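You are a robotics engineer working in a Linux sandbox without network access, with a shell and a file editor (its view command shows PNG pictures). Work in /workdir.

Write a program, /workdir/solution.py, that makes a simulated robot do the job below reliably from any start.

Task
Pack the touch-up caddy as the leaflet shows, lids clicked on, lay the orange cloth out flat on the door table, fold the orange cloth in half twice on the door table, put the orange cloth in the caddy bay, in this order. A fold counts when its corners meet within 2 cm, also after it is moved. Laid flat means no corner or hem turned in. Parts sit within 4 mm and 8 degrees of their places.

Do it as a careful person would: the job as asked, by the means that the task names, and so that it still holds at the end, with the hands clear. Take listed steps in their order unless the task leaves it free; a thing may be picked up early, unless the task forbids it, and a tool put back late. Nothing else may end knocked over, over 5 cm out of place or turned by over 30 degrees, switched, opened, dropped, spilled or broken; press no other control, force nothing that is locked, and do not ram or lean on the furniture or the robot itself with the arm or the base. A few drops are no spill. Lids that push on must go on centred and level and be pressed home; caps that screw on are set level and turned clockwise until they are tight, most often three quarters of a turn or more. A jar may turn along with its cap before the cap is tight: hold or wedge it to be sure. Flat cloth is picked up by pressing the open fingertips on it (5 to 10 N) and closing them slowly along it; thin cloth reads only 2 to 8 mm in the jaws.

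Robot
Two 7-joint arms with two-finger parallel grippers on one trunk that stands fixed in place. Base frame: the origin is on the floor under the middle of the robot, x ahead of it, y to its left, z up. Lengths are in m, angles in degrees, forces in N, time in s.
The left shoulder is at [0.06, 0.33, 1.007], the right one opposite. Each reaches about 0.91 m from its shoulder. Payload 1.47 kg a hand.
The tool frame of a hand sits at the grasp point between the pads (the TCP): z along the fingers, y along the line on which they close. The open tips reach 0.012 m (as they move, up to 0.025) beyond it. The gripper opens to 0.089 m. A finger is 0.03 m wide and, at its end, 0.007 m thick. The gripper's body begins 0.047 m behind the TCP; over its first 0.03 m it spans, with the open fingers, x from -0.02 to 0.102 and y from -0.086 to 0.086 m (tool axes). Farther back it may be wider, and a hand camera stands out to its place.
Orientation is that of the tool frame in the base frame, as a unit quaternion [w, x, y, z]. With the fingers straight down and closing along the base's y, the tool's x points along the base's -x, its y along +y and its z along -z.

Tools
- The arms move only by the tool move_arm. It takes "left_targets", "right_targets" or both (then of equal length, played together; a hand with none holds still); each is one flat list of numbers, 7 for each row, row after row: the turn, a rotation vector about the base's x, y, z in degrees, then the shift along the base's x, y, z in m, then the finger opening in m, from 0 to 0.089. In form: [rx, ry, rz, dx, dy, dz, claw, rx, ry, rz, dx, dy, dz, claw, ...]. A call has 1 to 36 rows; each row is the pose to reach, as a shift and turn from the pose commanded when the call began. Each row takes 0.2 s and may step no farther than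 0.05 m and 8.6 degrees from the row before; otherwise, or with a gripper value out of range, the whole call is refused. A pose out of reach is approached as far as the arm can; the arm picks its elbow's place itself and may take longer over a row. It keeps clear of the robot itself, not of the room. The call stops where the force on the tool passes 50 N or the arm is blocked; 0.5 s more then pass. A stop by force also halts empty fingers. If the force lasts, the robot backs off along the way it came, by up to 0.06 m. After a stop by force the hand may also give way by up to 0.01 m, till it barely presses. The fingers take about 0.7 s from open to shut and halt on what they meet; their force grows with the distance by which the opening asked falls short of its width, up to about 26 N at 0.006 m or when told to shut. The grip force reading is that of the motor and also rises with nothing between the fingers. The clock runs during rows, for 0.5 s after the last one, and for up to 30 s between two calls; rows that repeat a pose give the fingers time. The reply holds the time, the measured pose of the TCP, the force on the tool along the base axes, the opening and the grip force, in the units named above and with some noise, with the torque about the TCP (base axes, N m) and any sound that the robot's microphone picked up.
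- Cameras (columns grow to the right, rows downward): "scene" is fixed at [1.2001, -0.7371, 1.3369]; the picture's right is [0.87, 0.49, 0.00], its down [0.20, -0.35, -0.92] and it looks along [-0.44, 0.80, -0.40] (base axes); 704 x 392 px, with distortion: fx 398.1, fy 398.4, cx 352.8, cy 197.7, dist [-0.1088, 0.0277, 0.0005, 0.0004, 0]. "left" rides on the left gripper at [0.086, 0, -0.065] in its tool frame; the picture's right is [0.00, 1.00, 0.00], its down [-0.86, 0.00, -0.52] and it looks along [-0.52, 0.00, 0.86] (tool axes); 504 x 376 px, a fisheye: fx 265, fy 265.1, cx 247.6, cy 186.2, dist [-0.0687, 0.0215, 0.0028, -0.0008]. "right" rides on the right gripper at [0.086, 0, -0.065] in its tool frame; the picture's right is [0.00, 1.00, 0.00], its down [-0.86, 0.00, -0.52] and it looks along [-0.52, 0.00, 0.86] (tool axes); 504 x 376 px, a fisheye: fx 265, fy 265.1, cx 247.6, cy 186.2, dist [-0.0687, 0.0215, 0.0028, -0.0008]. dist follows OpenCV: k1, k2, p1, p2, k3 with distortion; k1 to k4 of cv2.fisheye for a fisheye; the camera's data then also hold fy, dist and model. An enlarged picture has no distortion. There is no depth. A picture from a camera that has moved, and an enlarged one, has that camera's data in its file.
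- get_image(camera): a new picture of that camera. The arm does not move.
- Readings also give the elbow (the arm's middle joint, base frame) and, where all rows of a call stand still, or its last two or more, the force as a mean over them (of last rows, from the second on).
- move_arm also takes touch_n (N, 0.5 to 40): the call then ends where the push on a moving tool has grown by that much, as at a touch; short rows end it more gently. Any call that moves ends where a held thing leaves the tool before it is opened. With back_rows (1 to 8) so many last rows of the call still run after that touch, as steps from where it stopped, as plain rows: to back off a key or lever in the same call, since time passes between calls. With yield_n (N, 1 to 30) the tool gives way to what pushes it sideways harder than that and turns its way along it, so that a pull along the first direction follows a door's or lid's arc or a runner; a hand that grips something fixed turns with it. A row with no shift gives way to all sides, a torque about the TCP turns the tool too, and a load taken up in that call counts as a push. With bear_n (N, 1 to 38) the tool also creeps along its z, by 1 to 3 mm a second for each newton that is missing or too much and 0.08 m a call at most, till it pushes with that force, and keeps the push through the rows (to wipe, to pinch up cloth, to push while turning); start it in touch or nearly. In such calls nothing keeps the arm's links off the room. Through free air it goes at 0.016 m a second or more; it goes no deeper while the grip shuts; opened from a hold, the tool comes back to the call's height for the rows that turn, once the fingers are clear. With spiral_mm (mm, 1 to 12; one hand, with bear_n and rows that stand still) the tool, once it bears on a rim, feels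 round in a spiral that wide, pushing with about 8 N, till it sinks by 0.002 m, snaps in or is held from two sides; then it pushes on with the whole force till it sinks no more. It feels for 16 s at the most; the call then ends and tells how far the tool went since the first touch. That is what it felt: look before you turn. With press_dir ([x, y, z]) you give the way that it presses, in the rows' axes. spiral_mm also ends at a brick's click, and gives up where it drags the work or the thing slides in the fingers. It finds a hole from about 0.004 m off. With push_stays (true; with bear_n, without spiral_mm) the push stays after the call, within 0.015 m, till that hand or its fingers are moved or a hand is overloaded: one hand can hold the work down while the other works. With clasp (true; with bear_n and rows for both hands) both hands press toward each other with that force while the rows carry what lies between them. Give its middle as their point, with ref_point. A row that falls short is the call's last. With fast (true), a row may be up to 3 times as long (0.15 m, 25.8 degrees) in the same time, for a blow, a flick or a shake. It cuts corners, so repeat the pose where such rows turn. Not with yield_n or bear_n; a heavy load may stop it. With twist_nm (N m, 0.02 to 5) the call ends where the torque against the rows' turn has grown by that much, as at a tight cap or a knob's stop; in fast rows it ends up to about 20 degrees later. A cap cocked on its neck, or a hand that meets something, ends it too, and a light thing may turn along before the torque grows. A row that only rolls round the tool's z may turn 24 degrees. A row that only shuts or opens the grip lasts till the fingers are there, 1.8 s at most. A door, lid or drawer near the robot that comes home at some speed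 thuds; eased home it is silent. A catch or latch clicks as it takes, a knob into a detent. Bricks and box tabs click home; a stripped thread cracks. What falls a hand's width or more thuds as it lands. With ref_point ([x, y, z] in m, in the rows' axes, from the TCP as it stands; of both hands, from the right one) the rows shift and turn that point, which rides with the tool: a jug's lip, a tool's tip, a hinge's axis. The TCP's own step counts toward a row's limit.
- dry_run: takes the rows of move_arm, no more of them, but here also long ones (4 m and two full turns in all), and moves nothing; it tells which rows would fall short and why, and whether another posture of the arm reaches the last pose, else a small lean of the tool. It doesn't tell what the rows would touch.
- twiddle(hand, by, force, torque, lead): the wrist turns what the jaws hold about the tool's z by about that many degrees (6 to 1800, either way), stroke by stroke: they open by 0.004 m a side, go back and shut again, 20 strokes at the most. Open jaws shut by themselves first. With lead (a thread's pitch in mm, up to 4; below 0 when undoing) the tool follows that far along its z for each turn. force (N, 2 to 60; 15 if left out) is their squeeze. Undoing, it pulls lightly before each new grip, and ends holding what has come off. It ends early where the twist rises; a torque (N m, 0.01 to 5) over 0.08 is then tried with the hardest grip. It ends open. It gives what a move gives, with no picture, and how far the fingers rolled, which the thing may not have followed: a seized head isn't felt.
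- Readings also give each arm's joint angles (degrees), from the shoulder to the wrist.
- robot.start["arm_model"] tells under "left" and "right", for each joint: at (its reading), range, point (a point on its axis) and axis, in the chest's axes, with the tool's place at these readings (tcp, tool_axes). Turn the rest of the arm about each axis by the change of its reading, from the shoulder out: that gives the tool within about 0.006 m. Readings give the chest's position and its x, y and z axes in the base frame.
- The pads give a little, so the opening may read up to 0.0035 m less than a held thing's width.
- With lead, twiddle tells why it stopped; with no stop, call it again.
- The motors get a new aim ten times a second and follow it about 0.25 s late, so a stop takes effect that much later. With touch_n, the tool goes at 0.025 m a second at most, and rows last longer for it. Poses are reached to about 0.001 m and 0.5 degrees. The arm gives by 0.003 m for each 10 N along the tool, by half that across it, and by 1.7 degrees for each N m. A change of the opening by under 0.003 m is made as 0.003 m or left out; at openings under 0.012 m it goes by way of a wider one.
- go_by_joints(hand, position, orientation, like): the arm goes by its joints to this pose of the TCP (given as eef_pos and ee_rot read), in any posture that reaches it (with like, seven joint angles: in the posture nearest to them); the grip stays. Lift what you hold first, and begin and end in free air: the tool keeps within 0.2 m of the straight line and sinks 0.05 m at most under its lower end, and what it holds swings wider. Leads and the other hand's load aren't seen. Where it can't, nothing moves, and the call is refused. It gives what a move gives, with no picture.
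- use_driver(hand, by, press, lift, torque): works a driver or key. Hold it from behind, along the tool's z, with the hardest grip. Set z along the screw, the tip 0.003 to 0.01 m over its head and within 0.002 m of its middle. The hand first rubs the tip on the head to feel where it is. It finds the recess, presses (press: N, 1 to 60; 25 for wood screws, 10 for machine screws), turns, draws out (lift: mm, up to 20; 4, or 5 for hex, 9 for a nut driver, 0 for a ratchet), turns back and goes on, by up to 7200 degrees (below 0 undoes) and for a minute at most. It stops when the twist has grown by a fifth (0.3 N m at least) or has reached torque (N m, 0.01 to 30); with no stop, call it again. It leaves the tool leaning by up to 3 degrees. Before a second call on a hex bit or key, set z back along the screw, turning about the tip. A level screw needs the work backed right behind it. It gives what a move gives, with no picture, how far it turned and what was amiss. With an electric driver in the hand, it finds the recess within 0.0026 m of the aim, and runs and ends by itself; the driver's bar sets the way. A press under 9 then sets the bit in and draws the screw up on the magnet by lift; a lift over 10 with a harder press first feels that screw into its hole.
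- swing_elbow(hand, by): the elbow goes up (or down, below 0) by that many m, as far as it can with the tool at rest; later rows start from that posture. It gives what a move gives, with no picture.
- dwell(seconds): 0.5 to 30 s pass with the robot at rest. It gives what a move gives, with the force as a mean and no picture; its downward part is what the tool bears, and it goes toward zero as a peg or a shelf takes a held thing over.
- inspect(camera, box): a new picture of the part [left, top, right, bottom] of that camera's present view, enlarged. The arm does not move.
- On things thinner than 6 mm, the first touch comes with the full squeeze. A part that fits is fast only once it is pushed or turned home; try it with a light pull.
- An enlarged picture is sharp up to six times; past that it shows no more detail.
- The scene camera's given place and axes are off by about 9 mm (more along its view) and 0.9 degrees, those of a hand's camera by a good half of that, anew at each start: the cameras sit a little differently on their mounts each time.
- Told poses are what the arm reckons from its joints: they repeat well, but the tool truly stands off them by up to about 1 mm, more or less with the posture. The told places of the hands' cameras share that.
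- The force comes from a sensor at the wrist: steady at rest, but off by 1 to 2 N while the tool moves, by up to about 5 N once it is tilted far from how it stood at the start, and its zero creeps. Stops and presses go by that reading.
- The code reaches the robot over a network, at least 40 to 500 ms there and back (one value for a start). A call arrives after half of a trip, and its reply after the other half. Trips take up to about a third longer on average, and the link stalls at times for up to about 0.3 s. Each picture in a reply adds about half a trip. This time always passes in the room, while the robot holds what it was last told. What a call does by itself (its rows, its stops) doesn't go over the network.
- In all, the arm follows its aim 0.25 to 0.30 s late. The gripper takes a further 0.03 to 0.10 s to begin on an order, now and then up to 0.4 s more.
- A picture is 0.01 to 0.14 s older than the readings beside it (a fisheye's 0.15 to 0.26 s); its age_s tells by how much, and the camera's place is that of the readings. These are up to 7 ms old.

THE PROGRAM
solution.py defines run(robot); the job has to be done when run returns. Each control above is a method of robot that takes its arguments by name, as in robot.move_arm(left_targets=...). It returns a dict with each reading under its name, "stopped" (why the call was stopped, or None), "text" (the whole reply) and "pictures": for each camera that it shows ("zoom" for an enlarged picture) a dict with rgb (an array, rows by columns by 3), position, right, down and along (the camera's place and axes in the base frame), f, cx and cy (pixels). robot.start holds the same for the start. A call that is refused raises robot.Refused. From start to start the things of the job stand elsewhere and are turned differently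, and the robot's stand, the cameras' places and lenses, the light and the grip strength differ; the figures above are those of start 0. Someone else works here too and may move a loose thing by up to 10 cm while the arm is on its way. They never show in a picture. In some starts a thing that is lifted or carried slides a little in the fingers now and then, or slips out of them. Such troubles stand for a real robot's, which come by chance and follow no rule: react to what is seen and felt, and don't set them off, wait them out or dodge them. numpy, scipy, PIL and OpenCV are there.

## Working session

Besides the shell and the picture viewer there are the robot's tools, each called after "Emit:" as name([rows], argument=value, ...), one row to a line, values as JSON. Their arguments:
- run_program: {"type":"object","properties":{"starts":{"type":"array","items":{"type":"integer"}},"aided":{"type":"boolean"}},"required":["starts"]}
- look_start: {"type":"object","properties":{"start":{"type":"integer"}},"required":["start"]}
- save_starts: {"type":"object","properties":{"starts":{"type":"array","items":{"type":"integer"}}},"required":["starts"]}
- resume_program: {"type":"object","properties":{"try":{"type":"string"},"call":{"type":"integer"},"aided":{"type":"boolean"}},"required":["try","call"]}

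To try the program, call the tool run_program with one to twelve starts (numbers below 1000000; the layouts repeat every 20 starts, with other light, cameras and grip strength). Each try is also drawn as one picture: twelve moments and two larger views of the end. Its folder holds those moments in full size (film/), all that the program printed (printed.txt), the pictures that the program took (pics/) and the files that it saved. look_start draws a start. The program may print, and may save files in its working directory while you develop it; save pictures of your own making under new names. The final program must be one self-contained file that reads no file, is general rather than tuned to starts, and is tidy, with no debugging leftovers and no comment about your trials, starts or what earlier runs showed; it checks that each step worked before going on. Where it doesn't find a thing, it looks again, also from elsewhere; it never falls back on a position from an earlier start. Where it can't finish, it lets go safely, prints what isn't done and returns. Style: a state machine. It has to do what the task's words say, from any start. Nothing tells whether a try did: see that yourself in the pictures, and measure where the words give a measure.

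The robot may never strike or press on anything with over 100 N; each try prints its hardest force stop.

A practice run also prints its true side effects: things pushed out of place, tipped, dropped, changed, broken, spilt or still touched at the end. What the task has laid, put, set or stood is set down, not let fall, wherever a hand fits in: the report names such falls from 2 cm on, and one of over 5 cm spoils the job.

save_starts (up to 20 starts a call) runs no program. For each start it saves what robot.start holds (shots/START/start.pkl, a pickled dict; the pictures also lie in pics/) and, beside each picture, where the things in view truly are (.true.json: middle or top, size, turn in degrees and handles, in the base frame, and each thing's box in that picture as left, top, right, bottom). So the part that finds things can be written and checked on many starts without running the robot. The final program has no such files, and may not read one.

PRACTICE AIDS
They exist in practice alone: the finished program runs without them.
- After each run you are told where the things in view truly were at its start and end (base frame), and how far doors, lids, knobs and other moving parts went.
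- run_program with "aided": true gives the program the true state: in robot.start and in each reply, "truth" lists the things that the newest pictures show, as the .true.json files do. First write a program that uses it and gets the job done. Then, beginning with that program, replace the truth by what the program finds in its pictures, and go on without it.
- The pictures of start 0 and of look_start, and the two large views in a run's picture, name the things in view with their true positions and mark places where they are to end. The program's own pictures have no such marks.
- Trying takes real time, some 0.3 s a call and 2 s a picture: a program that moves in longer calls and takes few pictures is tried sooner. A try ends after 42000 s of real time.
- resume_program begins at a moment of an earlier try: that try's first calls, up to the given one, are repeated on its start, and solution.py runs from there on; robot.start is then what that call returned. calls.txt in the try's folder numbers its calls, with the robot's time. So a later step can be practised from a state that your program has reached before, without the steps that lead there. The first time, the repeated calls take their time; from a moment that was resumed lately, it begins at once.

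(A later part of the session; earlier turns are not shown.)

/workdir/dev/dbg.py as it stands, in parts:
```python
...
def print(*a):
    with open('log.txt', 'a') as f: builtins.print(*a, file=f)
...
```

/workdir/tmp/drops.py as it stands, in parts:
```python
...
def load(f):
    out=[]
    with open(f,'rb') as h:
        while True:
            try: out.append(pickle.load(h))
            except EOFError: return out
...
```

```bash
cd /workdir; sed -n 1,260p src/g_fold.py
```

```text
class Standing:
    """The states that slide the leaflet's stand out of the way and back."""

    PARKED = 0.925

    def __init__(self, job):
        self.job, self.rig, self.eye = job, job.rig, job.eye
        self.pose = self.home = self.goal = self.then = None
        self.slides = 0

    def find(self):
        """Looks for the stand where it should be, then from other places."""
        expected = self.pose if self.pose is not None else np.array([0.5, self.job.rack[1] - 0.58])
        models = [(BOARD[[3, 0, 1, 2]], 0.62, 0.58), (PLATE, 0.52, 0.84)]
        for aside, (corners, camera_x, x) in product((0, 0.15, -0.15), models[::1 if expected[0] < 0.72 else -1]):
            y = expected[1] + aside
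            self.rig.go(self.rig.left, (*self.eye.pose([camera_x, y + 0.04, 1.38], 0, 25), WIDE), still=1)
            view = self.eye.look((0.65, y), (0.35, 0.42), TABLE + 0.1)
            pose = spot_stand(view, self.job.wood, corners, (x, y), (0.2, 0.2))
            dbg_stand(self, pose)  #dbg
            if pose is not None:
                self.pose = pose
                return
        raise Trouble('the leaflet was not found')

    def note_place(self):
        self.find()
        self.home = self.pose
        return self.job.folding.find_heap

    def park(self):
        self.goal, self.then, self.slides = np.array([self.PARKED, self.home[1] + 0.015, 0]), self.job.folding.look_at_cloth, 0
        return self.check

    def bring_back(self):
        self.goal, self.then, self.slides = self.home, self.job.withdraw, 0
        return self.check

    def check(self):
        self.find()
        if length(self.pose[:2] - self.goal[:2]) < 0.02 and abs(self.pose[2] - self.goal[2]) < 6:
            return self.then
        self.slides += 1
        if self.slides > 4:
            raise Trouble('the leaflet cannot be slid')
        return self.slide

    def slide(self):
        """The right hand takes the stand by its gusset from behind and slides it along the table."""
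        rig, arm = self.rig, self.rig.right
        blocked = rig.go(arm, (*gusset_hold(self.pose, 0.13), 0.06), gusset_hold(self.pose, 0.04), gusset_hold(self.pose), still=1)
        if not blocked:
            rig.go(arm, (None, None, 0), still=1)
            dbg('gusset', arm.width)  #dbg
            if 0.001 < arm.width < 0.007:
                way = self.goal - self.pose
                aside = np.array([0, max(self.pose[1], self.goal[1]), 0])
                between = [(self.pose + share * way) * (1, 0, 1) + aside for share in (0.08, 0.92)]
                if not rig.go(arm, *map(gusset_hold, [*between, self.goal]), step=0.035):
                    self.pose = self.goal
        rig.go(arm, (None, None, 0.05), (None, None), (arm.p - 0.11 * arm.R[:, 2], None))
        if arm.p[0] > 0.6:
            rest = self.job.folding.rest(arm)
            rig.go(arm, (rest[0] + (0.13, 0.1, -0.02), rest[1]))
            rig.swing(arm, *rest, self.job.RIGHT_POSTURE)
        return self.check

    def is_clear_of(self, outline):
        """Whether the stand can slide away without running into the cloth."""
        return outline.rim[:, 1].min() > placed(self.home, STAND_HALF * (1, 1))[1] + 0.01


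class Folding:
    """The states that lay the cloth out, fold it and put it into the bay."""

    MOST_LAYS = 26
    BLUNT = 0.0065     # a corner that falls short by more is stroked
    CREASE_Y = 0.075   # where both arms reach the ends of a crease that runs along x

    def __init__(self, job):
        self.job, self.rig, self.eye = job, job.rig, job.eye
        self.left, self.right = job.rig.arms
        self.outline = self.pinches = None
        self.last, self.let_go_at = None, np.zeros((0, 2))   # the last kind of lay, and where it ended
        self.lays = self.square_lays = self.failures = 0
        self.stroked = np.inf   # the worst corner before the last strokes since the last lay
        self.missed = []   # pinches that took nothing
        self.folds = 0
        self.flat = self.stowed = False
        self.chance = np.random.default_rng(0)

    @property
    def y(self):
        """The middle of the room that the stand has left."""
        return self.job.standing.home[1] + 0.035

    def rest(self, arm):
        return np.array([0.42, self.y + (0.3 if arm is self.left else -0.4), 1.17]), tool(0, 30)

    # ---- looking

    def see(self, ys, z=TABLE):
        """The cloth's outline, from the first of these places along the table that shows all of it."""
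        for y in ys:
            plans = {self.left: [(*self.eye.pose([0.52, y, 1.36], 0, 26), WIDE)]}
            if self.job.standing.pose[0] > 0.8:
                plans[self.right] = [(*self.rest(self.right), WIDE)]
            self.rig.move(plans, still=1)
            for arm in plans:
                self.rig.raise_elbow(arm)
            plan = Map(self.eye.look((0.65, y), 0.34), (0.65, y), 0.34, z, 0.003)
            mask = cloth_mask(plan, self.job.wood)
            if mask.sum() * plan.cell ** 2 > 0.005 and not mask[:, :4].any() and not mask[:, -4:].any():
                low, high = plan.grid[mask > 0].min(0), plan.grid[mask > 0].max(0)
                middle, half = (low + high) / 2, (high - low) / 2 + 0.025
                plan = Map(self.eye.look(middle, half), middle, half, z)
                self.outline = Outline(plan, cloth_mask(plan, self.job.wood))
                dbg_cloth(self)  #dbg
                return self.outline
        raise Trouble('the cloth was not found')

    def see_in_room(self):
        return self.see(self.y + np.array([0, 0.2, 0.45, -0.12]))

    # ---- pinching and letting go

    def plan(self, arm, xy, yaws, opening, inward=(0, 0)):
        """A pinch, or None; there is none on the rack, nor past the stand's end, where other things lie."""
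        floor, standing = ground(self.job.rack, xy), self.job.standing
        if floor >= RACK_TOP or xy[1] < standing.home[1] - STAND_HALF[1] + 0.015:
            return None
        return plan_pinch(arm, xy, floor, yaws, opening, inward, np.vstack([self.job.packing.obstacles(), stand_cloud(standing.pose)]))

    def approach(self, pinches, claw):
        def way(pinch):
            p, R, _ = pinch.pose(0.03, claw)
            return [(p - 0.07 * R[:, 2], R, claw), (p, R, claw)]

        stopped = self.rig.move({pinch.arm: way(pinch) for pinch in pinches})
        if stopped:
            self.raise_hands(pinch.arm for pinch in pinches)
        return not stopped

    def pinch(self, pinches):
        """Presses the open fingertips on the cloth, closes them along it and lifts a little. Lets go again unless every hand holds."""
        opening = pinches[0].opening
        if not self.approach(pinches, opening):
            return False
        closing = [(-0.0035, claw) for claw in np.linspace(opening, 0, int(opening / 0.0052) + 1)]
        steps = [(0.008, opening), (-0.0035, opening), *closing, (-0.0035, 0), (0.004, 0), (0.004, 0), (0.014, 0), (0.03, 0)]
        stopped = self.rig.move({pinch.arm: [pinch.pose(*step) for step in steps] for pinch in pinches})
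        dbg('pinch', stopped, [(np.round(p.xy, 3).tolist(), round(p.yaw), int(p.tilt), p.arm.width) for p in pinches])  #dbg
        if stopped or min(pinch.arm.width for pinch in pinches) < HOLDING:
            self.unpinch(pinches)
            return False
        return True

    def unpinch(self, pinches):
        """A pinch played backwards: the pressing fingertips draw the gathered cloth flat again."""
        claws = np.arange(0.006, pinches[0].opening + 0.009, 0.007)
        steps = [(0.006, 0), (-0.0012, 0), *[(-0.0012, claw) for claw in claws], (-0.0012, claws[-1]), (0.02, claws[-1])]
        self.rig.move({pinch.arm: [pinch.pose(*step) for step in steps] for pinch in pinches}, step=0.03)
        self.raise_hands(pinch.arm for pinch in pinches)

    def raise_hands(self, arms):
        self.rig.move({arm: [(at(arm.p, max(arm.p[2], TABLE + 0.13)), None)] for arm in arms})

    def release_at(self, arm, xy, yaw, inward, least_tilt=0):
        tilt = max(arm.least_tilt(xy - 0.03 * inward, TABLE, yaw), arm.least_tilt(xy, TABLE, yaw), least_tilt)
        return Pinch(arm, xy - PINCH / 2 * inward, TABLE, yaw, tilt if tilt < 32 else 0, PINCH, inward)

    # ---- laying the cloth out

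    def count_lay(self):
        self.lays += 1
        self.stroked = np.inf
        if self.lays > self.MOST_LAYS:
            raise Trouble('the cloth could not be laid out and folded neatly')

    def tip_pinches(self):
        """(doubt, tip, pinch) for the ways in which the left hand can take a tip. Those far from where the cloth was last held are likely to be corners."""
        outline = self.outline
        origin = self.let_go_at.mean(0) if len(self.let_go_at) else outline.middle
        for tip, turn in product(outline.tips, (0, 45, -45, 90)):
            for inset in (0.036, 0.05, 0.065, 0.085):
                pinch = self.plan(self.left, tip.xy + inset * tip.inward, wrap(around(heading(tip.inward) + 90 + turn, 15), 180), PINCH, tip.inward * (turn != 90))
                if pinch and outline.depth(pinch.xy) > 0.006:
                    failed = sum(length(pinch.xy - old.xy) < 0.02 and 1 + (abs(wrap(pinch.yaw - old.yaw, 180)) < 25) for old in self.missed)
                    yield tip.doubt + 800 * inset - 300 * length(tip.xy - origin) + abs(turn) / 8 + pinch.tilt / 2 + 12 * failed, tip, pinch
                    break

    def lay_from_one_hand(self, courses, turn_over=False):
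        """Lets the cloth hang from a tip and draws it out along the one of the courses (start, end) that suits the wrist."""
        rig, arm = self.rig, self.left
        choices = list(self.tip_pinches())
        if not choices:
            raise Trouble('no part of the cloth is within reach')
        _, tip, pinch = min(choices, key=lambda choice: choice[0] + 6 * self.failures * self.chance.normal())
        if not self.pinch([pinch]):
            self.missed.append(pinch)
            return
        trailing = pinch.yaw - heading(tip.inward) + 180 * turn_over
        yaw, start, end = min(((wrap(trailing + heading(start - end)), start, end) for start, end in courses), key=lambda course: abs(course[0]))
        yaw, way, first = np.clip(yaw, -120, 120), unit(end - start), arm.p[:2]
        dbg('one hand', tip.xy, round(tip.angle), round(tip.doubt), yaw)  #dbg
        hang = [(first, 0.15, pinch.yaw), ((first + start) / 2, 0.46, (pinch.yaw + yaw) / 2), (start, 0.46, yaw)]
        lay = [(start, 0.4), (end - 0.07 * way, 0.035), (end, 0.008)]
        stopped = rig.go(arm, *[carrying(*goal) for goal in hang], still=2)
        stopped = stopped or rig.go(arm, *[carrying(xy, height, yaw) for xy, height in lay], step=0.04)
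        if stopped:
            rig.go(arm, (at(arm.p, max(arm.p[2], TABLE + 0.2)), None, PINCH))
        else:
            self.unpinch([self.release_at(arm, end, yaw, -way)])
        self.last, self.let_go_at, self.missed = 'one hand', end[None], []

    def find_heap(self):
        """Takes the cloth out of the stand's way, into the lane between the stand and the caddy."""
        lane = (self.job.standing.home[1] + STAND_HALF[1] + self.job.rack[1] - BAY_HALF[1]) / 2 + 0.01
        outline = self.see(lane + np.array([-0.05, 0.2, -0.3]))
        if self.job.standing.is_clear_of(outline):
            return self.job.standing.park
        self.count_lay()
        self.lay_from_one_hand([(np.array([0.42, lane]), np.array([0.83, lane]))])
        return self.find_heap

    def lay_anew(self):
        """A cloth that was spread out before is turned over, which brings corners that are tucked under to the top."""
        ends = np.array([(0.59, self.y + 0.27), (0.59, self.y - 0.19)])
        self.lay_from_one_hand([ends, ends[::-1] + (0, -0.05)], self.last == 'square')
        return self.look_at_cloth

    def look_at_cloth(self):
        """Decides what the cloth needs next in order to lie flat."""
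        before = self.outline.share
        outline = self.see_in_room()
        self.folds = 0
        spread = outline.share > 0.97 and outline.sides.min() > SIDE - 0.012
        if outline.share > 0.9 and self.BLUNT < outline.gaps.max() < min(self.stroked - 0.004, 0.05):
            return self.stroke_corners
        self.flat = spread and outline.gaps.max() < min(0.0075 + 0.001 * self.square_lays, 0.011)
        if self.flat:
            return self.fold_first
        self.count_lay()
        self.failures = self.failures + 1 if abs(outline.share - before) < 0.04 and outline.share < 0.9 else 0
        if self.last == 'square' and self.square_lays % 4 == 0:
            return self.lay_anew
        for kind, a, b in self.holds():
            if (a - b) @ (0.5, 1) < 0:
                a, b = b, a
            yaws = around(heading(a - b) - 90, 45 if kind == 'square' else 75)
            self.pinches = [self.plan(self.left, a, yaws, PINCH, b - a), self.plan(self.right, b, yaws, PINCH, a - b)]
            if all(self.pinches) and length(a - b) > 0.17:
                self.last = kind
                return self.lay_from_both_hands
        return self.lay_anew

    def stroke_corners(self):
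        """At each corner that falls short, one hand holds the cloth down while a fingertip of the other one strokes outward."""
```

```bash
cd /workdir; sed -n 260,500p src/g_fold.py; cat dev/x6.py dev/x9.py dev/x11.py dev/x12.py
```

```text
        """At each corner that falls short, one hand holds the cloth down while a fingertip of the other one strokes outward."""
        outline = self.outline
        self.stroked = outline.gaps.max()
        for corner, gap in zip(outline.corners[outline.gaps > self.BLUNT], outline.gaps[outline.gaps > self.BLUNT]):
            inward = unit(outline.corners.mean(0) - corner)
            arm, other = self.rig.arms[::1 if inward[1] < 0 else -1]
            yaw, first = wrap(heading(inward) + 90, 180), corner + max(2 * gap + 0.024, 0.075) * inward

            def stroke(xy, height, lean):
                return one_finger(xy, height + FINGERTIP * np.sin(np.radians(lean)), leaning(-lean * inward) @ tool(yaw), WIDE, inward)

            lean = next((lean for lean in range(8, 33, 4) if arm.reaches(*stroke(corner, 0, lean)[:2])), None)
            hold = self.plan(other, corner + 0.34 * inward, [yaw], 0.01)
            dbg('stroke', arm.side, corner, gap, yaw, lean, bool(hold))  #dbg
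            if lean and hold and self.plan(arm, corner + 0.04 * inward, [yaw], WIDE):
                steps = [(first, 0.008, 0.008), (first, 0.008, -0.004), (first, -0.0015, -0.004)]
                steps += [(xy, -0.0015, -0.004) for xy in np.linspace(first, corner, 8)] + [(corner, 0.01, -0.004), (corner, 0.03, 0.03)]
                if not self.rig.move({arm: [stroke(first, height, lean) for height in (0.1, 0.03)], other: [hold.pose(height, 0.01) for height in (0.1, 0.03)]}):
                    self.rig.move({arm: [stroke(xy, height, lean) for xy, height, _ in steps], other: [hold.pose(height, 0.01) for *_, height in steps]})
                self.raise_hands(self.rig.arms)
        return self.look_at_cloth

    def holds(self):
        """Pairs of spots for the two hands, the most promising first: the ends of a hem where one shows, else those of a diagonal."""
        outline = self.outline

        def at_hem(a, b):
            way = unit(b - a)
            return a + 0.03 * way + 0.012 * turned(way, 90), b - 0.03 * way + 0.012 * turned(way, 90)

        if outline.share > 0.7:
            corners = np.where(outline.gaps[:, None] < 0.02, outline.corners, outline.nearest(outline.corners))
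            far = max(range(4), key=lambda i: outline.outward(i)[0])
            turn_it = outline.gaps[[far - 1, far]].max() > max(outline.gaps[[far - 3, far - 2]].max(), 0.0075)
            flaws = outline.gaps + np.roll(outline.gaps, 1) + abs(outline.sides - SIDE)
            for i in (far + np.array([-1, 0, 2] if turn_it else [0, -1, 2])) % 4 if outline.share > 0.93 else flaws.argsort():
                if max(outline.gaps[i - 1], outline.gaps[i]) < 0.05:
                    yield 'square', *at_hem(corners[i - 1], corners[i])
        for doubt, a, b in sorted(outline.hems(), key=lambda hem: hem[0]):
            if doubt < (7 if self.last == 'diagonal' else 2.2) and self.last != 'hem':
                yield 'hem', *at_hem(a, b)
        a, b = outline.ends()
        if length(b - a) > 0.335 and self.last != 'diagonal':
            yield 'diagonal', a + 0.03 * unit(b - a), b - 0.03 * unit(b - a)

    def pair(self, middle, angle, apart, height, yaw=-90, lean=(0, 0)):
        """Poses of both hands on a line at that angle, the left one ahead. Their yaw counts from the line; near the parked stand they lean away from it."""
        spots = [middle + side * apart / 2 * along(angle) for side in (1, -1)]
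        return {arm: carrying(xy, height, angle + yaw, (max(lean[0], 250 * (xy[0] - 0.66)), lean[1])) for arm, xy in zip(self.rig.arms, spots)}

    def carry(self, pairs, **options):
        return self.rig.move({arm: [pair[arm] for pair in pairs] for arm in self.rig.arms}, **options)

    def lay_from_both_hands(self):
        """Hangs the cloth from both hands, pulls it taut and draws it out on the table, the same face up.

        Where it can, it draws it up over the table's edge, which combs out corners that are tucked under."""
        rig, (a, b) = self.rig, (pinch.held for pinch in self.pinches)
        if not self.pinch(self.pinches):
            self.last = None
            return self.look_at_cloth
        angle, apart, middle = heading(a - b), length(a - b) - 0.008, (a + b) / 2
        toward_robot = (self.outline.middle - middle) @ along(angle - 90) > -0.02
        top, height = np.array([0.69 if toward_robot else 0.45, self.y]), 0.27 if self.last == 'diagonal' else 0.335
        lean = (10 * toward_robot, 0)
        self.carry([self.pair((middle + top) / 2, (angle + 90) / 2, apart, 0.6 * height), self.pair(top, 90, apart, height, lean=2 * np.array(lean))], still=1)
        before, spread = self.left.p[1] - self.right.p[1], np.array([0, (0.39 - apart) / 2, 0])
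        if min(self.left.width, self.right.width) > HOLDING:
            rig.move({self.left: [(self.left.p + spread, None)], self.right: [(self.right.p - spread, None)]}, step=0.02, touch_n=2)
            apart += self.left.p[1] - self.right.p[1] - before - 0.003
        dbg('taut', self.last, toward_robot, round(apart, 3), self.left.width, self.right.width)  #dbg
        self.last = 'diagonal' if apart > 0.3 else self.last
        drop = 0.3 if apart < 0.27 else 0.24
        if toward_robot or min(self.left.width, self.right.width) < HOLDING:
            end = 0.7 - drop
            path = [(0.78, drop + 0.03)] * 3 + [(0.768, drop), (end + 0.08, 0.025), (end, 0.008)]
        else:
            end = 0.42 + drop
            path = [(OFF_TABLE, drop + 0.03)] * 3 + [(OFF_TABLE, drop - 0.1), (0.41, drop - 0.1), (end - 0.06, 0.025), (end, 0.008)]
        pairs = [self.pair(np.array([x, self.y]), 90, apart, height, lean=lean) for x, height in path]
        if self.carry(pairs, step=0.04):
            self.carry([self.pair(np.array([0.6, self.y]), 90, apart, 0.2), pairs[-1]])
        self.let_go_at = (end, self.y) + np.outer((1, -1), (0, apart / 2))
        self.unpinch([self.release_at(arm, xy, 0, np.array([0, side]), 0 if toward_robot else 8) for arm, xy, side in zip(rig.arms, self.let_go_at, (-1, 1))])
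        self.square_lays += self.last == 'square'
        return self.look_at_cloth

    # ---- folding

    def fold_first(self):
        """Lifts the cloth by its midline, so that the halves hang together, and draws it out with the crease along x and one end at the table's edge."""
        opening, way = 0.05, along(-90)
        a, b = self.outline.midline(90)
        line = heading(a - b)
        a, b = a - HALF_FINGER * along(line), b + HALF_FINGER * along(line)
        pinches = [self.plan(arm, xy, [line], opening) for arm, xy in zip(self.rig.arms, (a, b))]
        if not all(pinches) or not self.pinch(pinches):
            self.count_lay()
            return self.lay_anew if self.chance.random() < 0.3 else self.look_at_cloth
        apart, drop = length(a - b) - 0.001, (SIDE - opening) / 2
        end = np.array([TABLE_NEAR + 0.01 + HALF_FINGER, self.CREASE_Y]) - opening / 2 * way

        def pair(near, angle, height, lean):
            return self.pair(near + apart / 2 * along(angle), angle, apart, height, 0, lean * along(angle + 90))

        start, skew = end - (drop + 0.065) * way + (0.012, 0), 15
        self.carry([pair(b + share * (start - b), line + share * (skew - line), drop + 0.03, 15 * share) for share in (0, 1 / 3, 2 / 3, 1)], step=0.025, still=2)
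        dbg_shot(self, 'up', start + (0.14, 0))  #dbg
        lay = [(0.97, drop + 0.01, 15), (0.69, drop - 0.015, 20), (0.2, 0.028, 30), (0, 0.011, 35)]
        self.carry([pair(end + share * (start - end), skew * share ** 1.5, height, lean) for share, height, lean in lay], step=0.025)
        dbg('folded', self.left.width, self.right.width)  #dbg
        self.leave_cloth(self.rig.arms, way)
        self.last, self.let_go_at = None, np.zeros((0, 2))
        return self.check_first_fold

    def leave_cloth(self, arms, way):
        """Opens the fingers a little and draws them off the edge that they hold, which they tip over."""
        leaving = [(0.004, 0, 0.012), (0.01, 0, 0.018), (0.024, 0.006, 0.018), (0.045, 0.025, 0.018), (0.04, 0.06, 0.018)]
        self.rig.move({arm: [(arm.p + at(ahead * way, rise), None, claw) for ahead, rise, claw in leaving] for arm in arms})

    def check_first_fold(self):
        outline = self.see(self.CREASE_Y + np.array([0.04, 0.25, -0.12]))
        short, long = np.sort(outline.sides).reshape(2, 2)
        if abs(short - SIDE / 2).max() < 0.012 and abs(long - SIDE).max() < 0.016 and outline.gaps.max() < 0.011:
            self.folds = 1
            return self.fold_second
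        return self.look_at_cloth

    def take_overhang(self, ends):
        """Takes the cloth's near end by its faces, at one spot for each arm. Gives where the hands then are, or None.

        One finger presses on the cloth and slides it over the table's edge, the other one closes on it from below."""
        y = np.mean([end[1] for end in ends.values()])
        edge = table_edge(self.eye.look((TABLE_NEAR, y), (0.03, 0.19)), y) + 0.003
        near, far = self.outline.midline(180)
        angle = heading(far - near)
        dbg('edge', edge, list(ends.values()), angle)  #dbg

        def move(steps):
            def pose(arm, slid, height, lean, claw):
                R = leaning((lean, 0)) @ tool((90 if arm is self.left else -90) + (1 - slid) * angle)
                first = ends[arm] + BITE * along(angle)
                return one_finger(first + slid * (edge - first[0]) * along(0), height, R, claw, along(0))

            return self.rig.move({arm: [pose(arm, *step) for step in steps] for arm in ends})

        if move([(0, 0.12, 0, SCOOP), (0, 0.035, 0, SCOOP)]):
            return None
        slide = [(0, 0.015), (0, 0.004), (0, -0.001)] + [(slid, -0.001) for slid in np.linspace(0, 1, 2 + int(abs(near[0] + BITE - edge) / 0.008))]
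        scoop = [(0.001, lean, SCOOP) for lean in range(0, 36, 7)] + [(0.001, 35, claw) for claw in np.linspace(SCOOP, 0.022, 6)]
        scoop += [(0.006, 35, 0.014), (0.009, 35, 0.006)] + [(0.01, 35, 0)] * 3
        stopped = move([(*step, 0, SCOOP) for step in slide]); dbg_near(self, 'slid')  #dbg
        slide = []  #dbg
        stopped = move([(*step, 0, SCOOP) for step in slide] + [(1, *step) for step in scoop])
        dbg('scoop', stopped, [(arm.width, arm.force) for arm in ends])  #dbg
        dbg_near(self, 'scooped')  #dbg
        if stopped or min(arm.width for arm in ends) < 2 * HOLDING:
            move([(1, 0.012, 35, SCOOP), (1, 0.012, 0, SCOOP), (1, 0.1, 0, SCOOP)])
            return None
        return np.array([(edge, end[1] + BITE * along(angle)[1]) for end in ends.values()])

    def fold_second(self):
        """Takes one end of the cloth by its corners, draws the cloth nearer, and lays that end on the other one."""
        near, far = self.outline.midline(180)
        angle, upper = heading(far - near), SIDE / 2 - BITE
        way, lanes = along(angle), np.outer((1, -1), (SIDE / 4 - HALF_FINGER - 0.002) * along(angle + 90))
        spots = self.take_overhang(dict(zip(self.rig.arms, self.outline.nearest(near + lanes))))
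        if spots is None:
            self.count_lay()
            return self.check_first_fold

        def carry(origins, steps, **options):
            self.carry([{arm: carrying(xy + ahead * way, height, yaw + angle, lean * way) for arm, xy, yaw in zip(self.rig.arms, origins, (90, -90))}
                        for ahead, height, lean in steps], **options)

        crease = spots.mean(0) + 0.015 * way
        carry(spots, [(-0.02, 0.035, 30)], step=0.02)
        carry(crease + lanes, [(-0.55 * upper, 0.92 * upper, 15)], step=0.02, still=2)
        dbg_shot(self, 'drawn', crease, 0.15, 0.93)  #dbg
        carry(crease + lanes, [(-0.25 * upper, 0.98 * upper, 10), (0.15 * upper, 0.92 * upper, 0), (0.45 * upper, 0.72 * upper, 0)], step=0.02, still=2)
        expected = crease + SIDE / 2 * way
        plan = Map(self.eye.look(expected, (0.06, 0.11)), expected, (0.06, 0.11))
        shift = far_end(plan.grid[cloth_mask(plan, self.job.wood) > 0], expected, angle)
        dbg('far end', expected, shift, self.eye.truth and tru(self.eye.truth).get('orange cloth', {}).get('own_corners'))  #dbg
        dbg_save(np.pad(cv2.resize(plan.rgb[..., ::-1].astype(np.uint8), None, fx=2, fy=2), ((95, 95), (30, 30), (0, 0))), 'far')  #dbg
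        carry(expected + shift - BITE * way + lanes, [(-0.008, 0.06, -20), (0.003, 0.035, -33), (0, 0.013, -35)], step=0.015, still=1)
        dbg('folded', self.left.width, self.right.width)  #dbg
        dbg_shot(self, 'over', expected, 0.13, 0.9)  #dbg
        self.leave_cloth(self.rig.arms, way)
        return self.check_second_fold

    def check_second_fold(self):
        outline = self.see(self.CREASE_Y + np.array([0.04, 0.25, -0.12]))
        if abs(outline.sides - SIDE / 2).max() < 0.016 and outline.gaps.max() < 0.016:
            self.folds = 2
            return self.take_folded
        return self.look_at_cloth

    # ---- into the bay

    def take_folded(self):
        if self.take_overhang({self.left: self.outline.midline(180)[0]}) is None:
            self.count_lay()
            return self.check_second_fold
        return self.stow

    def stow(self):
        """Hangs the folded cloth from the hand and draws it over the bay's side wall, so that its loose corners trail."""
        rig, arm, rack, drop = self.rig, self.left, self.job.rack, SIDE / 2 - BITE
        way, floor = along(rack[2] + 90), BAY_FLOOR - TABLE
        end = placed(rack, BAY_MIDDLE) + (drop - SIDE / 4 + 0.002) * way
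        start, lifted = end - (drop + 0.11) * way, arm.p[:2] + (drop + 0.02, 0)
        rig.go(arm, carrying(arm.p[:2] + (0.6 * drop, 0), 0.8 * drop, 90, (20, 0)), carrying(lifted, drop + 0.03, 90), step=0.025)
        dbg_shot(self, 'lifted', arm.p)  #dbg
        rig.go(arm, *[carrying(lifted + share * (start - lifted), drop + 0.03, 90 + share * (rack[2] - 90)) for share in (1 / 3, 2 / 3, 1)], step=0.025, still=2)
        dbg_shot(self, 'over', start)  #dbg
        lay = [(drop + 0.1, drop + 0.02, 0), (drop + 0.02, drop - 0.005, 10), (0.04, floor + 0.035, 25), (0, floor + 0.013, 30)]
        rig.go(arm, *[carrying(end - back * way, height, rack[2], -lean * way) for back, height, lean in lay], step=0.02)
        dbg('stowed', arm.width)  #dbg
        dbg_shot(self, 'laid', end, 0.14, 0.9)  #dbg
        rig.go(arm, *[(arm.p + at(ahead * way, rise), None, claw) for ahead, rise, claw in ((0.002, 0, 0.012), (0.008, 0.001, 0.016), (0.02, 0.012, 0.016), (0.035, 0.035, 0.016), (0.04, 0.12, 0.016))])
        return self.check_bay

    def check_bay(self):
        rack = self.job.rack
        outline = self.see(rack[1] + np.array([0, -0.3, -0.55]), BAY_FLOOR + 0.004)
        inside = (abs(own(rack, outline.rim) - BAY_MIDDLE) < BAY_HALF + 0.006).all()
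        self.stowed = inside and abs(outline.share - 0.25) < 0.05
        return self.job.standing.bring_back if self.stowed else self.look_at_cloth
import traceback
def run(robot):
    job = Job(robot); state = dbg_begin(job, job.get_ready); errors = 0; Folding.MOST_LAYS = 10; folds = 0
    while state:
        try:
            dbg_state(job, state)
            if state.__name__ == 'look_at_cloth' and folds: state = job.standing.bring_back
            folds += state.__name__ == 'fold_second'
            state = state()
        except Exception as e:
            dbg('ERROR', traceback.format_exc()[-600:]); errors += 1
            if errors > 2: break
            owner = state.__self__
            state = job.standing.note_place if owner is job.packing and job.wood is not None else job.give_up
    dbg('UNDONE', job.undone(), job.rig.reply['time_s'])
import traceback
class Dropped(Exception): pass
RNG = None; DROPPED = set()
def dbg_carry(s, route):
    if DBG['state'] != 'seat_part' or not DBG['drops'] or id(s.seat) in DROPPED or RNG.random() > 0.65: return route
    DROPPED.add(id(s.seat)); n = len(route); k = int(n * RNG.uniform(0.15, 1) ** 0.6); wide = s.way.span + 0.005
    dbg('   DROP at row', k, 'of', n, 'route', (np.array([p for p, R in route[::2]]) * 1e3).round().astype(int).tolist())
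    s.rig.go(s.arm, *route[:k], *[(*g, wide) for g in (route + route[-1:] * 2)[k:k + 2]], step=0.025); raise Dropped
def collect(job):
    s, rig, eye = job.packing, job.rig, job.eye; part = s.way.part; rig.go(s.arm, (s.arm.p + 0.05 * UP, None)); pics = []; things = {}
    for side in (0, 0.13, -0.13):
        middle = placed(job.rack, (-0.09, 0))
        rig.go(s.arm, (at(s.arm.p, max(s.arm.p[2], 1.02)), None), (*eye.pose(at(middle + (0.03 if side else -0.06, side), 1.27), 0, 25), WIDE), still=1)
        pics.append(eye.look(middle, 0.19).picture)
        if not side: things = eye.truth
    name = {'lid': 'jar lid', 'marker': 'stain marker', 'jar': part.colour + ' touch-up jar', 'stick': part.colour + ' wax stick'}[part.kind.name]
    known = [p.pose for p in s.seated() + s.loose if p is not part and p.kind is part.kind and p.colour == part.colour]
    t = max([t for t in things if t['name'] == name], key=lambda t: min([length(k[:2] - t['centre'][:2]) for k in known] + [1]))
    dbg('   LANDED', name, t['centre'], t['yaw'], t['tilt'], t['foot_top_z'])
    c = np.array(t['centre']); regular = t['tilt'] < 3 and abs(t['foot_top_z'][0] - ground(job.rack, c)) < 0.002
    for off in [] if regular else [(-0.04, 0), (0.03, 0.07), (0.03, -0.07)]:
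        rig.go(s.arm, (*eye.pose(at(c[:2] + off, 1.13), 10, 28), WIDE), still=1); pics.append(eye.look(c, 0.06, c[2]).picture)
    with open('drops.pkl', 'ab') as f: pickle.dump(dict(pics=pics, things=things, t=t, mount=eye.mount, rack=job.rack, wood=job.wood, seats=[(x.kind.name, x.colour, x.spot, x.filled) for x in s.seats]), f)
    return regular
def run(robot):
    global RNG
    job = Job(robot); state = dbg_begin(job, job.get_ready); errors = 0; Folding.MOST_LAYS = 9; folds = 0
    RNG = np.random.default_rng(int(robot.start['pictures']['left']['rgb'].astype(int).sum())); DBG['drops'] = RNG.random() < 0.72; dbg('drops', DBG['drops'])
    while state:
        try:
            dbg_state(job, state)
            if state.__name__ == 'look_at_cloth' and folds: state = job.standing.bring_back
            folds += state.__name__ == 'fold_second'
            if state.__name__ == 'put_back' and job.rig.left.width < job.packing.way.span - 0.005: dbg('   REAL SLIP'); raise Dropped
            state = state()
        except Dropped:
            s = job.packing; state = s.survey_parts
            try: regular = collect(job)
            except Exception: dbg('ERROR', traceback.format_exc()[-600:]); regular = False
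            if not regular:
                s.seats = [x for x in s.seats if x is not s.seat and not (s.seat.kind is JAR and x.kind is LID and x.spot[1] == s.seat.spot[1])]
        except Exception as e:
            dbg('ERROR', traceback.format_exc()[-600:]); errors += 1
            if errors > 2: break
            owner = state.__self__
            state = job.standing.note_place if owner is job.packing and job.wood is not None else job.give_up
    dbg('UNDONE', job.undone(), job.rig.reply['time_s'])
import traceback, time
def run(robot):
    t0 = time.time(); job = Job(robot); state = dbg_begin(job, job.get_ready); F = job.folding; errors = 0; real = None
    while state:
        try:
            dbg_state(job, state); name = state.__name__
            if name == 'check_rack': state = job.standing.note_place; continue
            if name == 'bring_back':
                dbg('STOWED', time.time() - t0); state = F.look_at_cloth; F.lays = F.square_lays = 0
                if time.time() - t0 > 55 * 60: break
                continue
            if name in ('lay_anew', 'lay_from_both_hands') and time.time() - t0 > 80 * 60: break
            if name == 'stow': real, job.rack = job.rack, np.array([0.68, 0.27, 0.0])
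            if name == 'look_at_cloth' and real is not None: job.rack = real
            state = state()
        except Exception as e:
            dbg('ERROR', traceback.format_exc()[-900:]); errors += 1
            if errors > 2: break
            state = F.look_at_cloth
    dbg('END', job.rig.reply['time_s'], time.time() - t0)
import traceback, time
FIRST = 'look_at_cloth'
def run(robot):
    t0 = time.time(); job = Job(robot); dbg_begin(job, None); F = job.folding; S = job.standing
    job.rack = np.array([0.655, 0.68, 0.157]); job.eye.mount = np.array([-0.006, -0.006, -0.003, -0.012, 0.001, 0.004]); job.wood = np.array(WOOD)
    S.home = np.array([0.474, 0.072, 0.5]); S.pose = np.array([0.92, 0.087, 1.0])
    F.see_in_room() if FIRST == 'look_at_cloth' else None
    state = getattr(F, FIRST); seen = 0
    while state:
        try:
            dbg_state(job, state); name = state.__name__
            if name in ('bring_back', 'lay_anew', 'lay_from_both_hands', STOP): break
            if name == 'look_at_cloth' and seen: break
            seen = 1
            if name == 'stow': job.rack = np.array([0.68, 0.27, 0.0])
            state = state()
        except Exception as e:
            dbg('ERROR', traceback.format_exc()[-900:]); break
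    dbg('END', job.rig.reply['time_s'], time.time() - t0)
STOP = 'take_folded'
WOOD = [0.21501398086547852, 0.2982640266418457, 4.8044610023498535]
```

```bash
cd /workdir; cat dev/kin.py; cat tmp/drops.py tmp/f2.py; python - <<'E'
import pickle
s=pickle.load(open('shots/0/start.pkl','rb'))
for j in s['arm_model']['left']['joints'] if 'joints' in s['arm_model']['left'] else s['arm_model']['left'].items(): print(j)
E
grep -n -B2 -A6 "stick sage" runs/028_start57/log.txt | cut -c1-220 | head -50
```

```text
import numpy as np, pickle
from scipy.spatial.transform import Rotation as Rot
from scipy.optimize import least_squares
class Arm:
    def __init__(s, start, side):
        m=start['arm_model'][side]
        s.at=np.radians(m['at']); s.rng=np.radians(m['range'])
        c=np.array(start['chest position'])
        s.pt=np.array(m['point'])+c; s.ax=np.array(m['axis']); s.ax/=np.linalg.norm(s.ax,axis=1)[:,None]
        s.tcp=np.array(m['tcp'])+c; s.R0=np.array(m['tool_axes']).T
    def fk(s,q):
        R=np.eye(3); t=np.zeros(3); pts=[]
        for i in range(7):
            pts.append(R@s.pt[i]+t)
            Ri=Rot.from_rotvec(s.ax[i]*(q[i]-s.at[i])).as_matrix()
            t=t+R@(s.pt[i]-Ri@s.pt[i]); R=R@Ri
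        return R@s.tcp+t, R@s.R0, np.array(pts)
    def ik(s,p,R,q0=None):
        q0=s.at if q0 is None else q0
        def f(q):
            a,b,_=s.fk(q)
            return np.r_[a-p,0.2*Rot.from_matrix(b@R.T).as_rotvec(),1e-3*(q-q0)]
        r=least_squares(f,q0,bounds=(s.rng[:,0],s.rng[:,1]))
        return r.x,np.linalg.norm(r.fun[:6])
def tool(yaw,tilt):
    # yaw: heading of the lean; closing axis horizontal
    return Rot.from_euler('z',yaw,degrees=True).as_matrix()@Rot.from_euler('y',-tilt,degrees=True).as_matrix()@np.diag([-1.,1,-1])
if __name__=='__main__':
    st=pickle.load(open('/workdir/shots/3/start.pkl','rb'))
    L=Arm(st,'left')
    print(np.round(L.pt,4),L.tcp)
    for name,p,yaws in [('slot hi',(0.695,0.75,0.91),(0,90)),('slot hi up',(0.695,0.75,0.98),(0,90)),('jar hi',(0.655,0.75,0.93),(0,35)),('jar hi up',(0.655,0.75,1.0),(0,35)),('stick out',(0.65,0.82,0.9),(0,40,90)),('c',(0.8,0.35,0.9),(0,)),('c',(0.85,0.35,0.9),(0,)),('c',(0.9,0.35,0.9),(0,)),('c',(0.85,0.55,0.9),(15,)),('c',(0.85,0.15,0.9),(-15,))]:
        for yaw in yaws:
            for tilt in range(0,70,3):
                q,e=L.ik(np.array(p),tool(yaw,tilt))
                if e<1.5e-3 and False: pass
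                a,b,_=L.fk(q)
                if np.linalg.norm(a-p)<3e-4:
                    print(name,p,'yaw',yaw,'min tilt',tilt,np.round(np.degrees(q)));break
            else: print(name,p,yaw,'none')
import pickle,glob,numpy as np
def load(f):
    out=[]
    with open(f,'rb') as h:
        while True:
            try: out.append(pickle.load(h))
            except EOFError: return out
def all_drops(pat='028'):
    D=[]
    for f in sorted(glob.glob('/workdir/runs/%s_start*/drops.pkl'%pat)):
        for k,d in enumerate(load(f)): d['id']='%s.%d'%(f.split('start')[1].split('/')[0],k); D.append(d)
    return D
import sys,time; sys.path.insert(0,'/workdir/tmp')
from drops import *
from sol import *
import sol
from multiprocessing import Pool
K={'stick':STICK,'jar':JAR,'lid':LID,'marker':MARKER}
def kc(t):
    n=t['name']; return (LID,'black') if n=='jar lid' else (MARKER,'walnut') if 'marker' in n else (JAR if 'jar' in n else STICK,n.split()[0])
def truth_known(d):
    out=[]
    for t in d['things']:
        if any(k in t['name'] for k in ('jar','stick','marker')) and t!=d['t'] and t['tilt']<3:
            k,c=kc(t); out.append(Part(k,c,np.array([*t['centre'][:2],t['yaw']-90]),t['centre'][2]-k.height/2))
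    return out
def one(d):
    t0=time.time(); kind,c=kc(d['t']); ctr=np.array(d['t']['centre']); known=truth_known(d)
    S=Sighting([View(p,d['mount']) for p in d['pics'][3:]],d['wood'],d['rack'],known)
    r=S.find(kind,c,ctr+(.004,-.005,0),.025,400)
    if r is None: return d['id']+' NONE',None
    b,proper=r; f=S.refine(kind,c,np.r_[b.middle,-b.axis],.002,400)
    ims=[]
    for v in S.views:
        im=v.picture['rgb'][...,::-1].copy(); cv2.polylines(im,[cv2.convexHull(v.pixels(b.cloud()).round().astype(np.int32))],True,(0,255,255),1); cv2.line(im,*[tuple(p) for p in v.pixels(b.middle+np.outer((0,.03),b.axis)).round().astype(int).tolist()],(0,0,255),2)
        u=v.pixels(ctr).astype(int); im=np.pad(im,((200,200),(200,200),(0,0)))[u[1]+50:u[1]+350,u[0]+50:u[0]+350]; ims.append(cv2.resize(im,(220,220),interpolation=cv2.INTER_AREA))
    return '%s %s %s score %d flipped %d proper %d tilt %d err %s elev %d  %.1fs'%(d['id'],kind.name,c,b.score,f.score,proper.score,d['t']['tilt'],((b.middle-ctr)*1e3).round(1),np.degrees(np.arcsin(b.axis[2])),time.time()-t0),np.hstack(ims)
if __name__=='__main__':
    D=[d for d in all_drops() if len(d['pics'])==6]; R=Pool(2).map(one,D); print('\n'.join(r[0] for r in R)); T=[r[1] if r[1] is not None else np.zeros((220,660,3),np.uint8) for r in R]
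    cv2.imwrite('/workdir/tmp/z.png',np.vstack([np.hstack(T[i:i+3]) for i in range(0,18,3)]))
('at', [-68.0, -12.37, -3.08, 98.15, -0.67, 94.18, 108.99])
('range', [[-175.0, 175.0], [-116.0, 118.0], [-175.0, 175.0], [-3.0, 181.0], [-175.0, 175.0], [-95.0, 178.0], [-175.0, 175.0]])
('point', [[0.06, 0.33, 0.0], [0.06, 0.33, 0.0], [0.0365, 0.2718, 0.2862], [0.053, 0.3203, 0.2974], [0.1612, 0.6383, 0.3998], [0.1612, 0.6383, 0.3998], [0.1859, 0.7102, 0.3029]])
('axis', [[0.0, 0.0, -1.0], [-0.9272, 0.3746, 0.0], [0.0803, 0.1987, -0.9768], [-0.9455, 0.3254, -0.0115], [-0.3237, -0.9433, -0.0733], [-0.9459, 0.3246, 0.0001], [0.0, -0.0004, 1.0]])
('slides', [False, False, False, False, False, False, False])
('tcp', [0.1859, 0.7103, 0.1531])
('tool_axes', [[-1.0, -0.0008, 0.0], [-0.0008, 1.0, 0.0004], [0.0, 0.0004, -1.0]])
21-   rack [ 0.803  0.809 -0.052] 1.0
22-   seated [-0.213 -0.069] 0.25866087588431697
23:== stick sage 73.0
24-   at [ 0.637  0.819 81.509] room 0.0025 0 24 0.009 81.50896376793898 ([0.638, 0.819, 0.887], 172.0, 0)
25-   held False 0.0396 [-0.07  -0.327 -0.328] [-0.3  0.1  0.1]
26-  elbow left [-21.1, 4.6, -26.9, 81.3, 20.9, 77.7, -49.2]
27-  -> [-55.4, 4.1, 9.8, 81.5, 17.5, 76.9, -47.2]
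28-   rack [-0.233 -0.764  0.075] 0.96
29-loose [('lid', 'black', [0.529, 0.613, 0.0]), ('lid', 'black', [0.529, 0.749, 0.0]), ('lid', 'black', [0.529, 0.681, 0.0]), ('jar', 'white', [0.473, 0.747, 0.0]), ('jar', 'sage', [0.469, 0.613, 0.0]), ('jar', 'walnut'
--
43-   rack [-0.55  -0.023  0.033] 0.97
44-   seated [ 0.744 -0.179] -0.2968438629944359
45:== stick sage 130.5
46-   at [ 0.687  0.87  86.227] room -1.0000 0 0 0 0.0 ([0.686, 0.87, 0.887], 176.0, 0)
47-   rack [-0.296 -0.524  0.043] 0.93
48-loose [('lid', 'black', [0.53, 0.748, 0.0]), ('lid', 'black', [0.53, 0.612, 0.0]), ('lid', 'black', [0.53, 0.68, 0.0]), ('jar', 'white', [0.472, 0.746, 0.0]), ('jar', 'sage', [0.47, 0.612, 0.0]), ('jar', 'walnut', [0.
49-   rack [ 0.759 -0.35  -0.094] 0.98
50:== stick sage 139.3
51-   at [ 0.687  0.869 86.218] room -1.0000 0 0 0 0.0 ([0.686, 0.87, 0.887], 176.0, 0)
52-   rack [-0.326  0.301  0.03 ] 0.93
53-loose [('lid', 'black', [0.528, 0.748, 0.0]), ('lid', 'black', [0.528, 0.612, 0.0]), ('lid', 'black', [0.528, 0.68, 0.0]), ('jar', 'white', [0.472, 0.746, 0.0]), ('jar', 'sage', [0.468, 0.612, 0.0]), ('jar', 'walnut',
54-   rack [0.487 0.637 0.05 ] 0.98
55:== stick sage 148.6
56-   at [ 0.686  0.87  86.479] room -1.0000 0 0 0 0.0 ([0.686, 0.87, 0.887], 176.0, 0)
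57-   rack [-0.566 -0.452 -0.052] 0.92
58-loose [('lid', 'black', [0.529, 0.612, 0.0]), ('lid', 'black', [0.529, 0.748, 0.0]), ('lid', 'black', [0.529, 0.68, 0.0]), ('jar', 'white', [0.473, 0.746, 0.0]), ('jar', 'sage', [0.469, 0.612, 0.0]), ('jar', 'walnut',
59-   rack [-0.147 -0.692  0.009] 1.0
60:== stick sage 157.7
61-   at [ 0.686  0.87  86.354] room -1.0000 0 0 0 0.0 ([0.686, 0.87, 0.887], 176.0, 0)
62-   rack [-0.281  1.049  0.115] 0.92
63-loose [('lid', 'black', [0.528, 0.613, 0.0]), ('lid', 'black', [0.528, 0.747, 0.0]), ('lid', 'black', [0.528, 0.681, 0.0]), ('jar', 'white', [0.472, 0.747, 0.0]), ('jar', 'sage', [0.47, 0.613, 0.0]), ('jar', 'walnut',
64-   rack [ 0.883 -0.05  -0.053] 0.98
65:== stick sage 167.5
66-   at [ 0.687  0.869 86.401] room -1.0000 0 0 0 0.0 ([0.686, 0.87, 0.887], 176.0, 0)
67-   rack [-0.866 -0.926 -0.03 ] 0.9
68-loose [('lid', 'black', [0.529, 0.612, 0.0]), ('lid', 'black', [0.529, 0.746, 0.0]), ('lid', 'black', [0.529, 0.68, 0.0]), ('jar', 'white', [0.473, 0.746, 0.0]), ('jar', 'sage', [0.471, 0.612, 0.0]), ('jar', 'walnut',
69-   rack [ 0.456 -0.09  -0.041] 0.98
70-ERROR Traceback (most recent call last):
71-  File "solution.py", line 1649, in run
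```

```bash
cd /workdir; grep -n "held\|==\|   at" runs/023_start32/log.txt | cut -c1-220 | head -40
```

```text
6:== stick white 39.6
7:   at [ 0.588  0.629 -0.078] room 0.0045 0 0 -0.0 -0.07837436746891058 ([0.59, 0.63, 0.892], 90.0, 0)
8:   held False 0.0479 [-0.145  0.059 -0.549] [0.  0.1 0.1]
12:== stick walnut 58.3
13:   at [0.589 0.562 0.083] room 0.0109 90 27 0.009 90.08296369997689 ([0.59, 0.562, 0.892], 90.0, 0)
14:   held False 0.0145 [-0.151 -0.17   0.177] [-0.2  0.1  0.4]
15:  !move 71.5 {'left': array([-54., -68.,  -0.])} ['stopped in row 5 (left hand): the held thing left the tool; the commanded pose is now the measured one']
16:   CARRY stopped in row 5 (left hand): the held thing left the tool; the commanded pose is now the measured one 0.0053
21:== stick walnut 83.4
22:   at [0.604 0.586 0.363] room 0.0032 0 15 0.006 0.36282895850193597 ([0.606, 0.586, 0.892], 90.0, 0)
23:   held False 0.0479 [-0.106 -0.076 -0.518] [0.2 0.1 0.1]
27:== stick sage 101.3
28:   at [ 0.632  0.758 80.468] room 0.0021 0 12 0.015 80.46801232665399 ([0.633, 0.76, 0.887], 171.0, 0)
29:   held False 0.0396 [1.014 0.11  0.624] [0.  0.2 0.1]
34:== stick sage 121.7
35:   at [ 0.695  0.832 74.831] room 0.0237 0 39 0.012 74.83120471263103 ([0.695, 0.833, 0.887], 165.0, 0)
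36:   held False 0.0479 [-0.098  0.247  0.477] [0.  0.2 0.4]
48:== jar white 175.8
49:   at [ 0.469  0.697 -2.806] room 0.0060 0 36 0.0 105.0 ([0.47, 0.698, 0.906], 90.0, 0)
50:   held False 0.0348 [-0.463 -0.314  0.587] [-0.1  0.3  0.5]
51:  !move 189.6 {'left': array([-153.,  117.,   54.])} ['stopped in row 5 (left hand): the held thing left the tool; the commanded pose is now the measured one']
52:   CARRY stopped in row 5 (left hand): the held thing left the tool; the commanded pose is now the measured one 0.0272
57:== jar sage 200.8
58:   at [ 0.467  0.561 -0.117] room 0.0063 0 0 0.0 15.0 ([0.47, 0.562, 0.906], 90.0, 0)
59:   held False 0.0343 [-0.044  0.054  0.064] [0.1 0.  0.2]
63:== jar walnut 223.0
64:   at [0.47  0.629 0.112] room 0.0071 0 6 0.0 105.0 ([0.47, 0.63, 0.906], 90.0, 0)
65:   held False 0.0343 [ 0.61  -0.565 -1.369] [ 0.3 -0.2  0.3]
69:== jar white 246.4
70:   at [ 0.461  0.692 -2.499] room 0.0075 0 0 0.0 15.0 ([0.462, 0.693, 0.906], 93.0, 0)
71:   held False 0.0343 [-0.467  0.064 -1.636] [-0.1  0.2  0.3]
72:  !move 260.1 {'left': array([ 1.,  0., 46.])} ['stopped in row 11 (left hand): the held thing left the tool; the commanded pose is now the measured one']
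73:   CARRY stopped in row 11 (left hand): the held thing left the tool; the commanded pose is now the measured one 0.0269
78:== jar white 268.5
79:   at [0.557 0.593 0.007] room 0.0113 0 0 0.0 15.0 ([0.559, 0.594, 0.903], 60.0, 90)
80:   held False 0.0485 [ 0.087 -0.678  0.064] [-0.1  0.2  0.1]
84:== jar white 286.1
85:   at [  0.562   0.592 -17.896] room 0.0113 0 0 0.0 15.0 ([0.559, 0.595, 0.902], 61.0, 90)
86:   held False 0.0479 [0.093 0.931 0.164] [0.  0.  0.3]
90:== jar white 304.0
```

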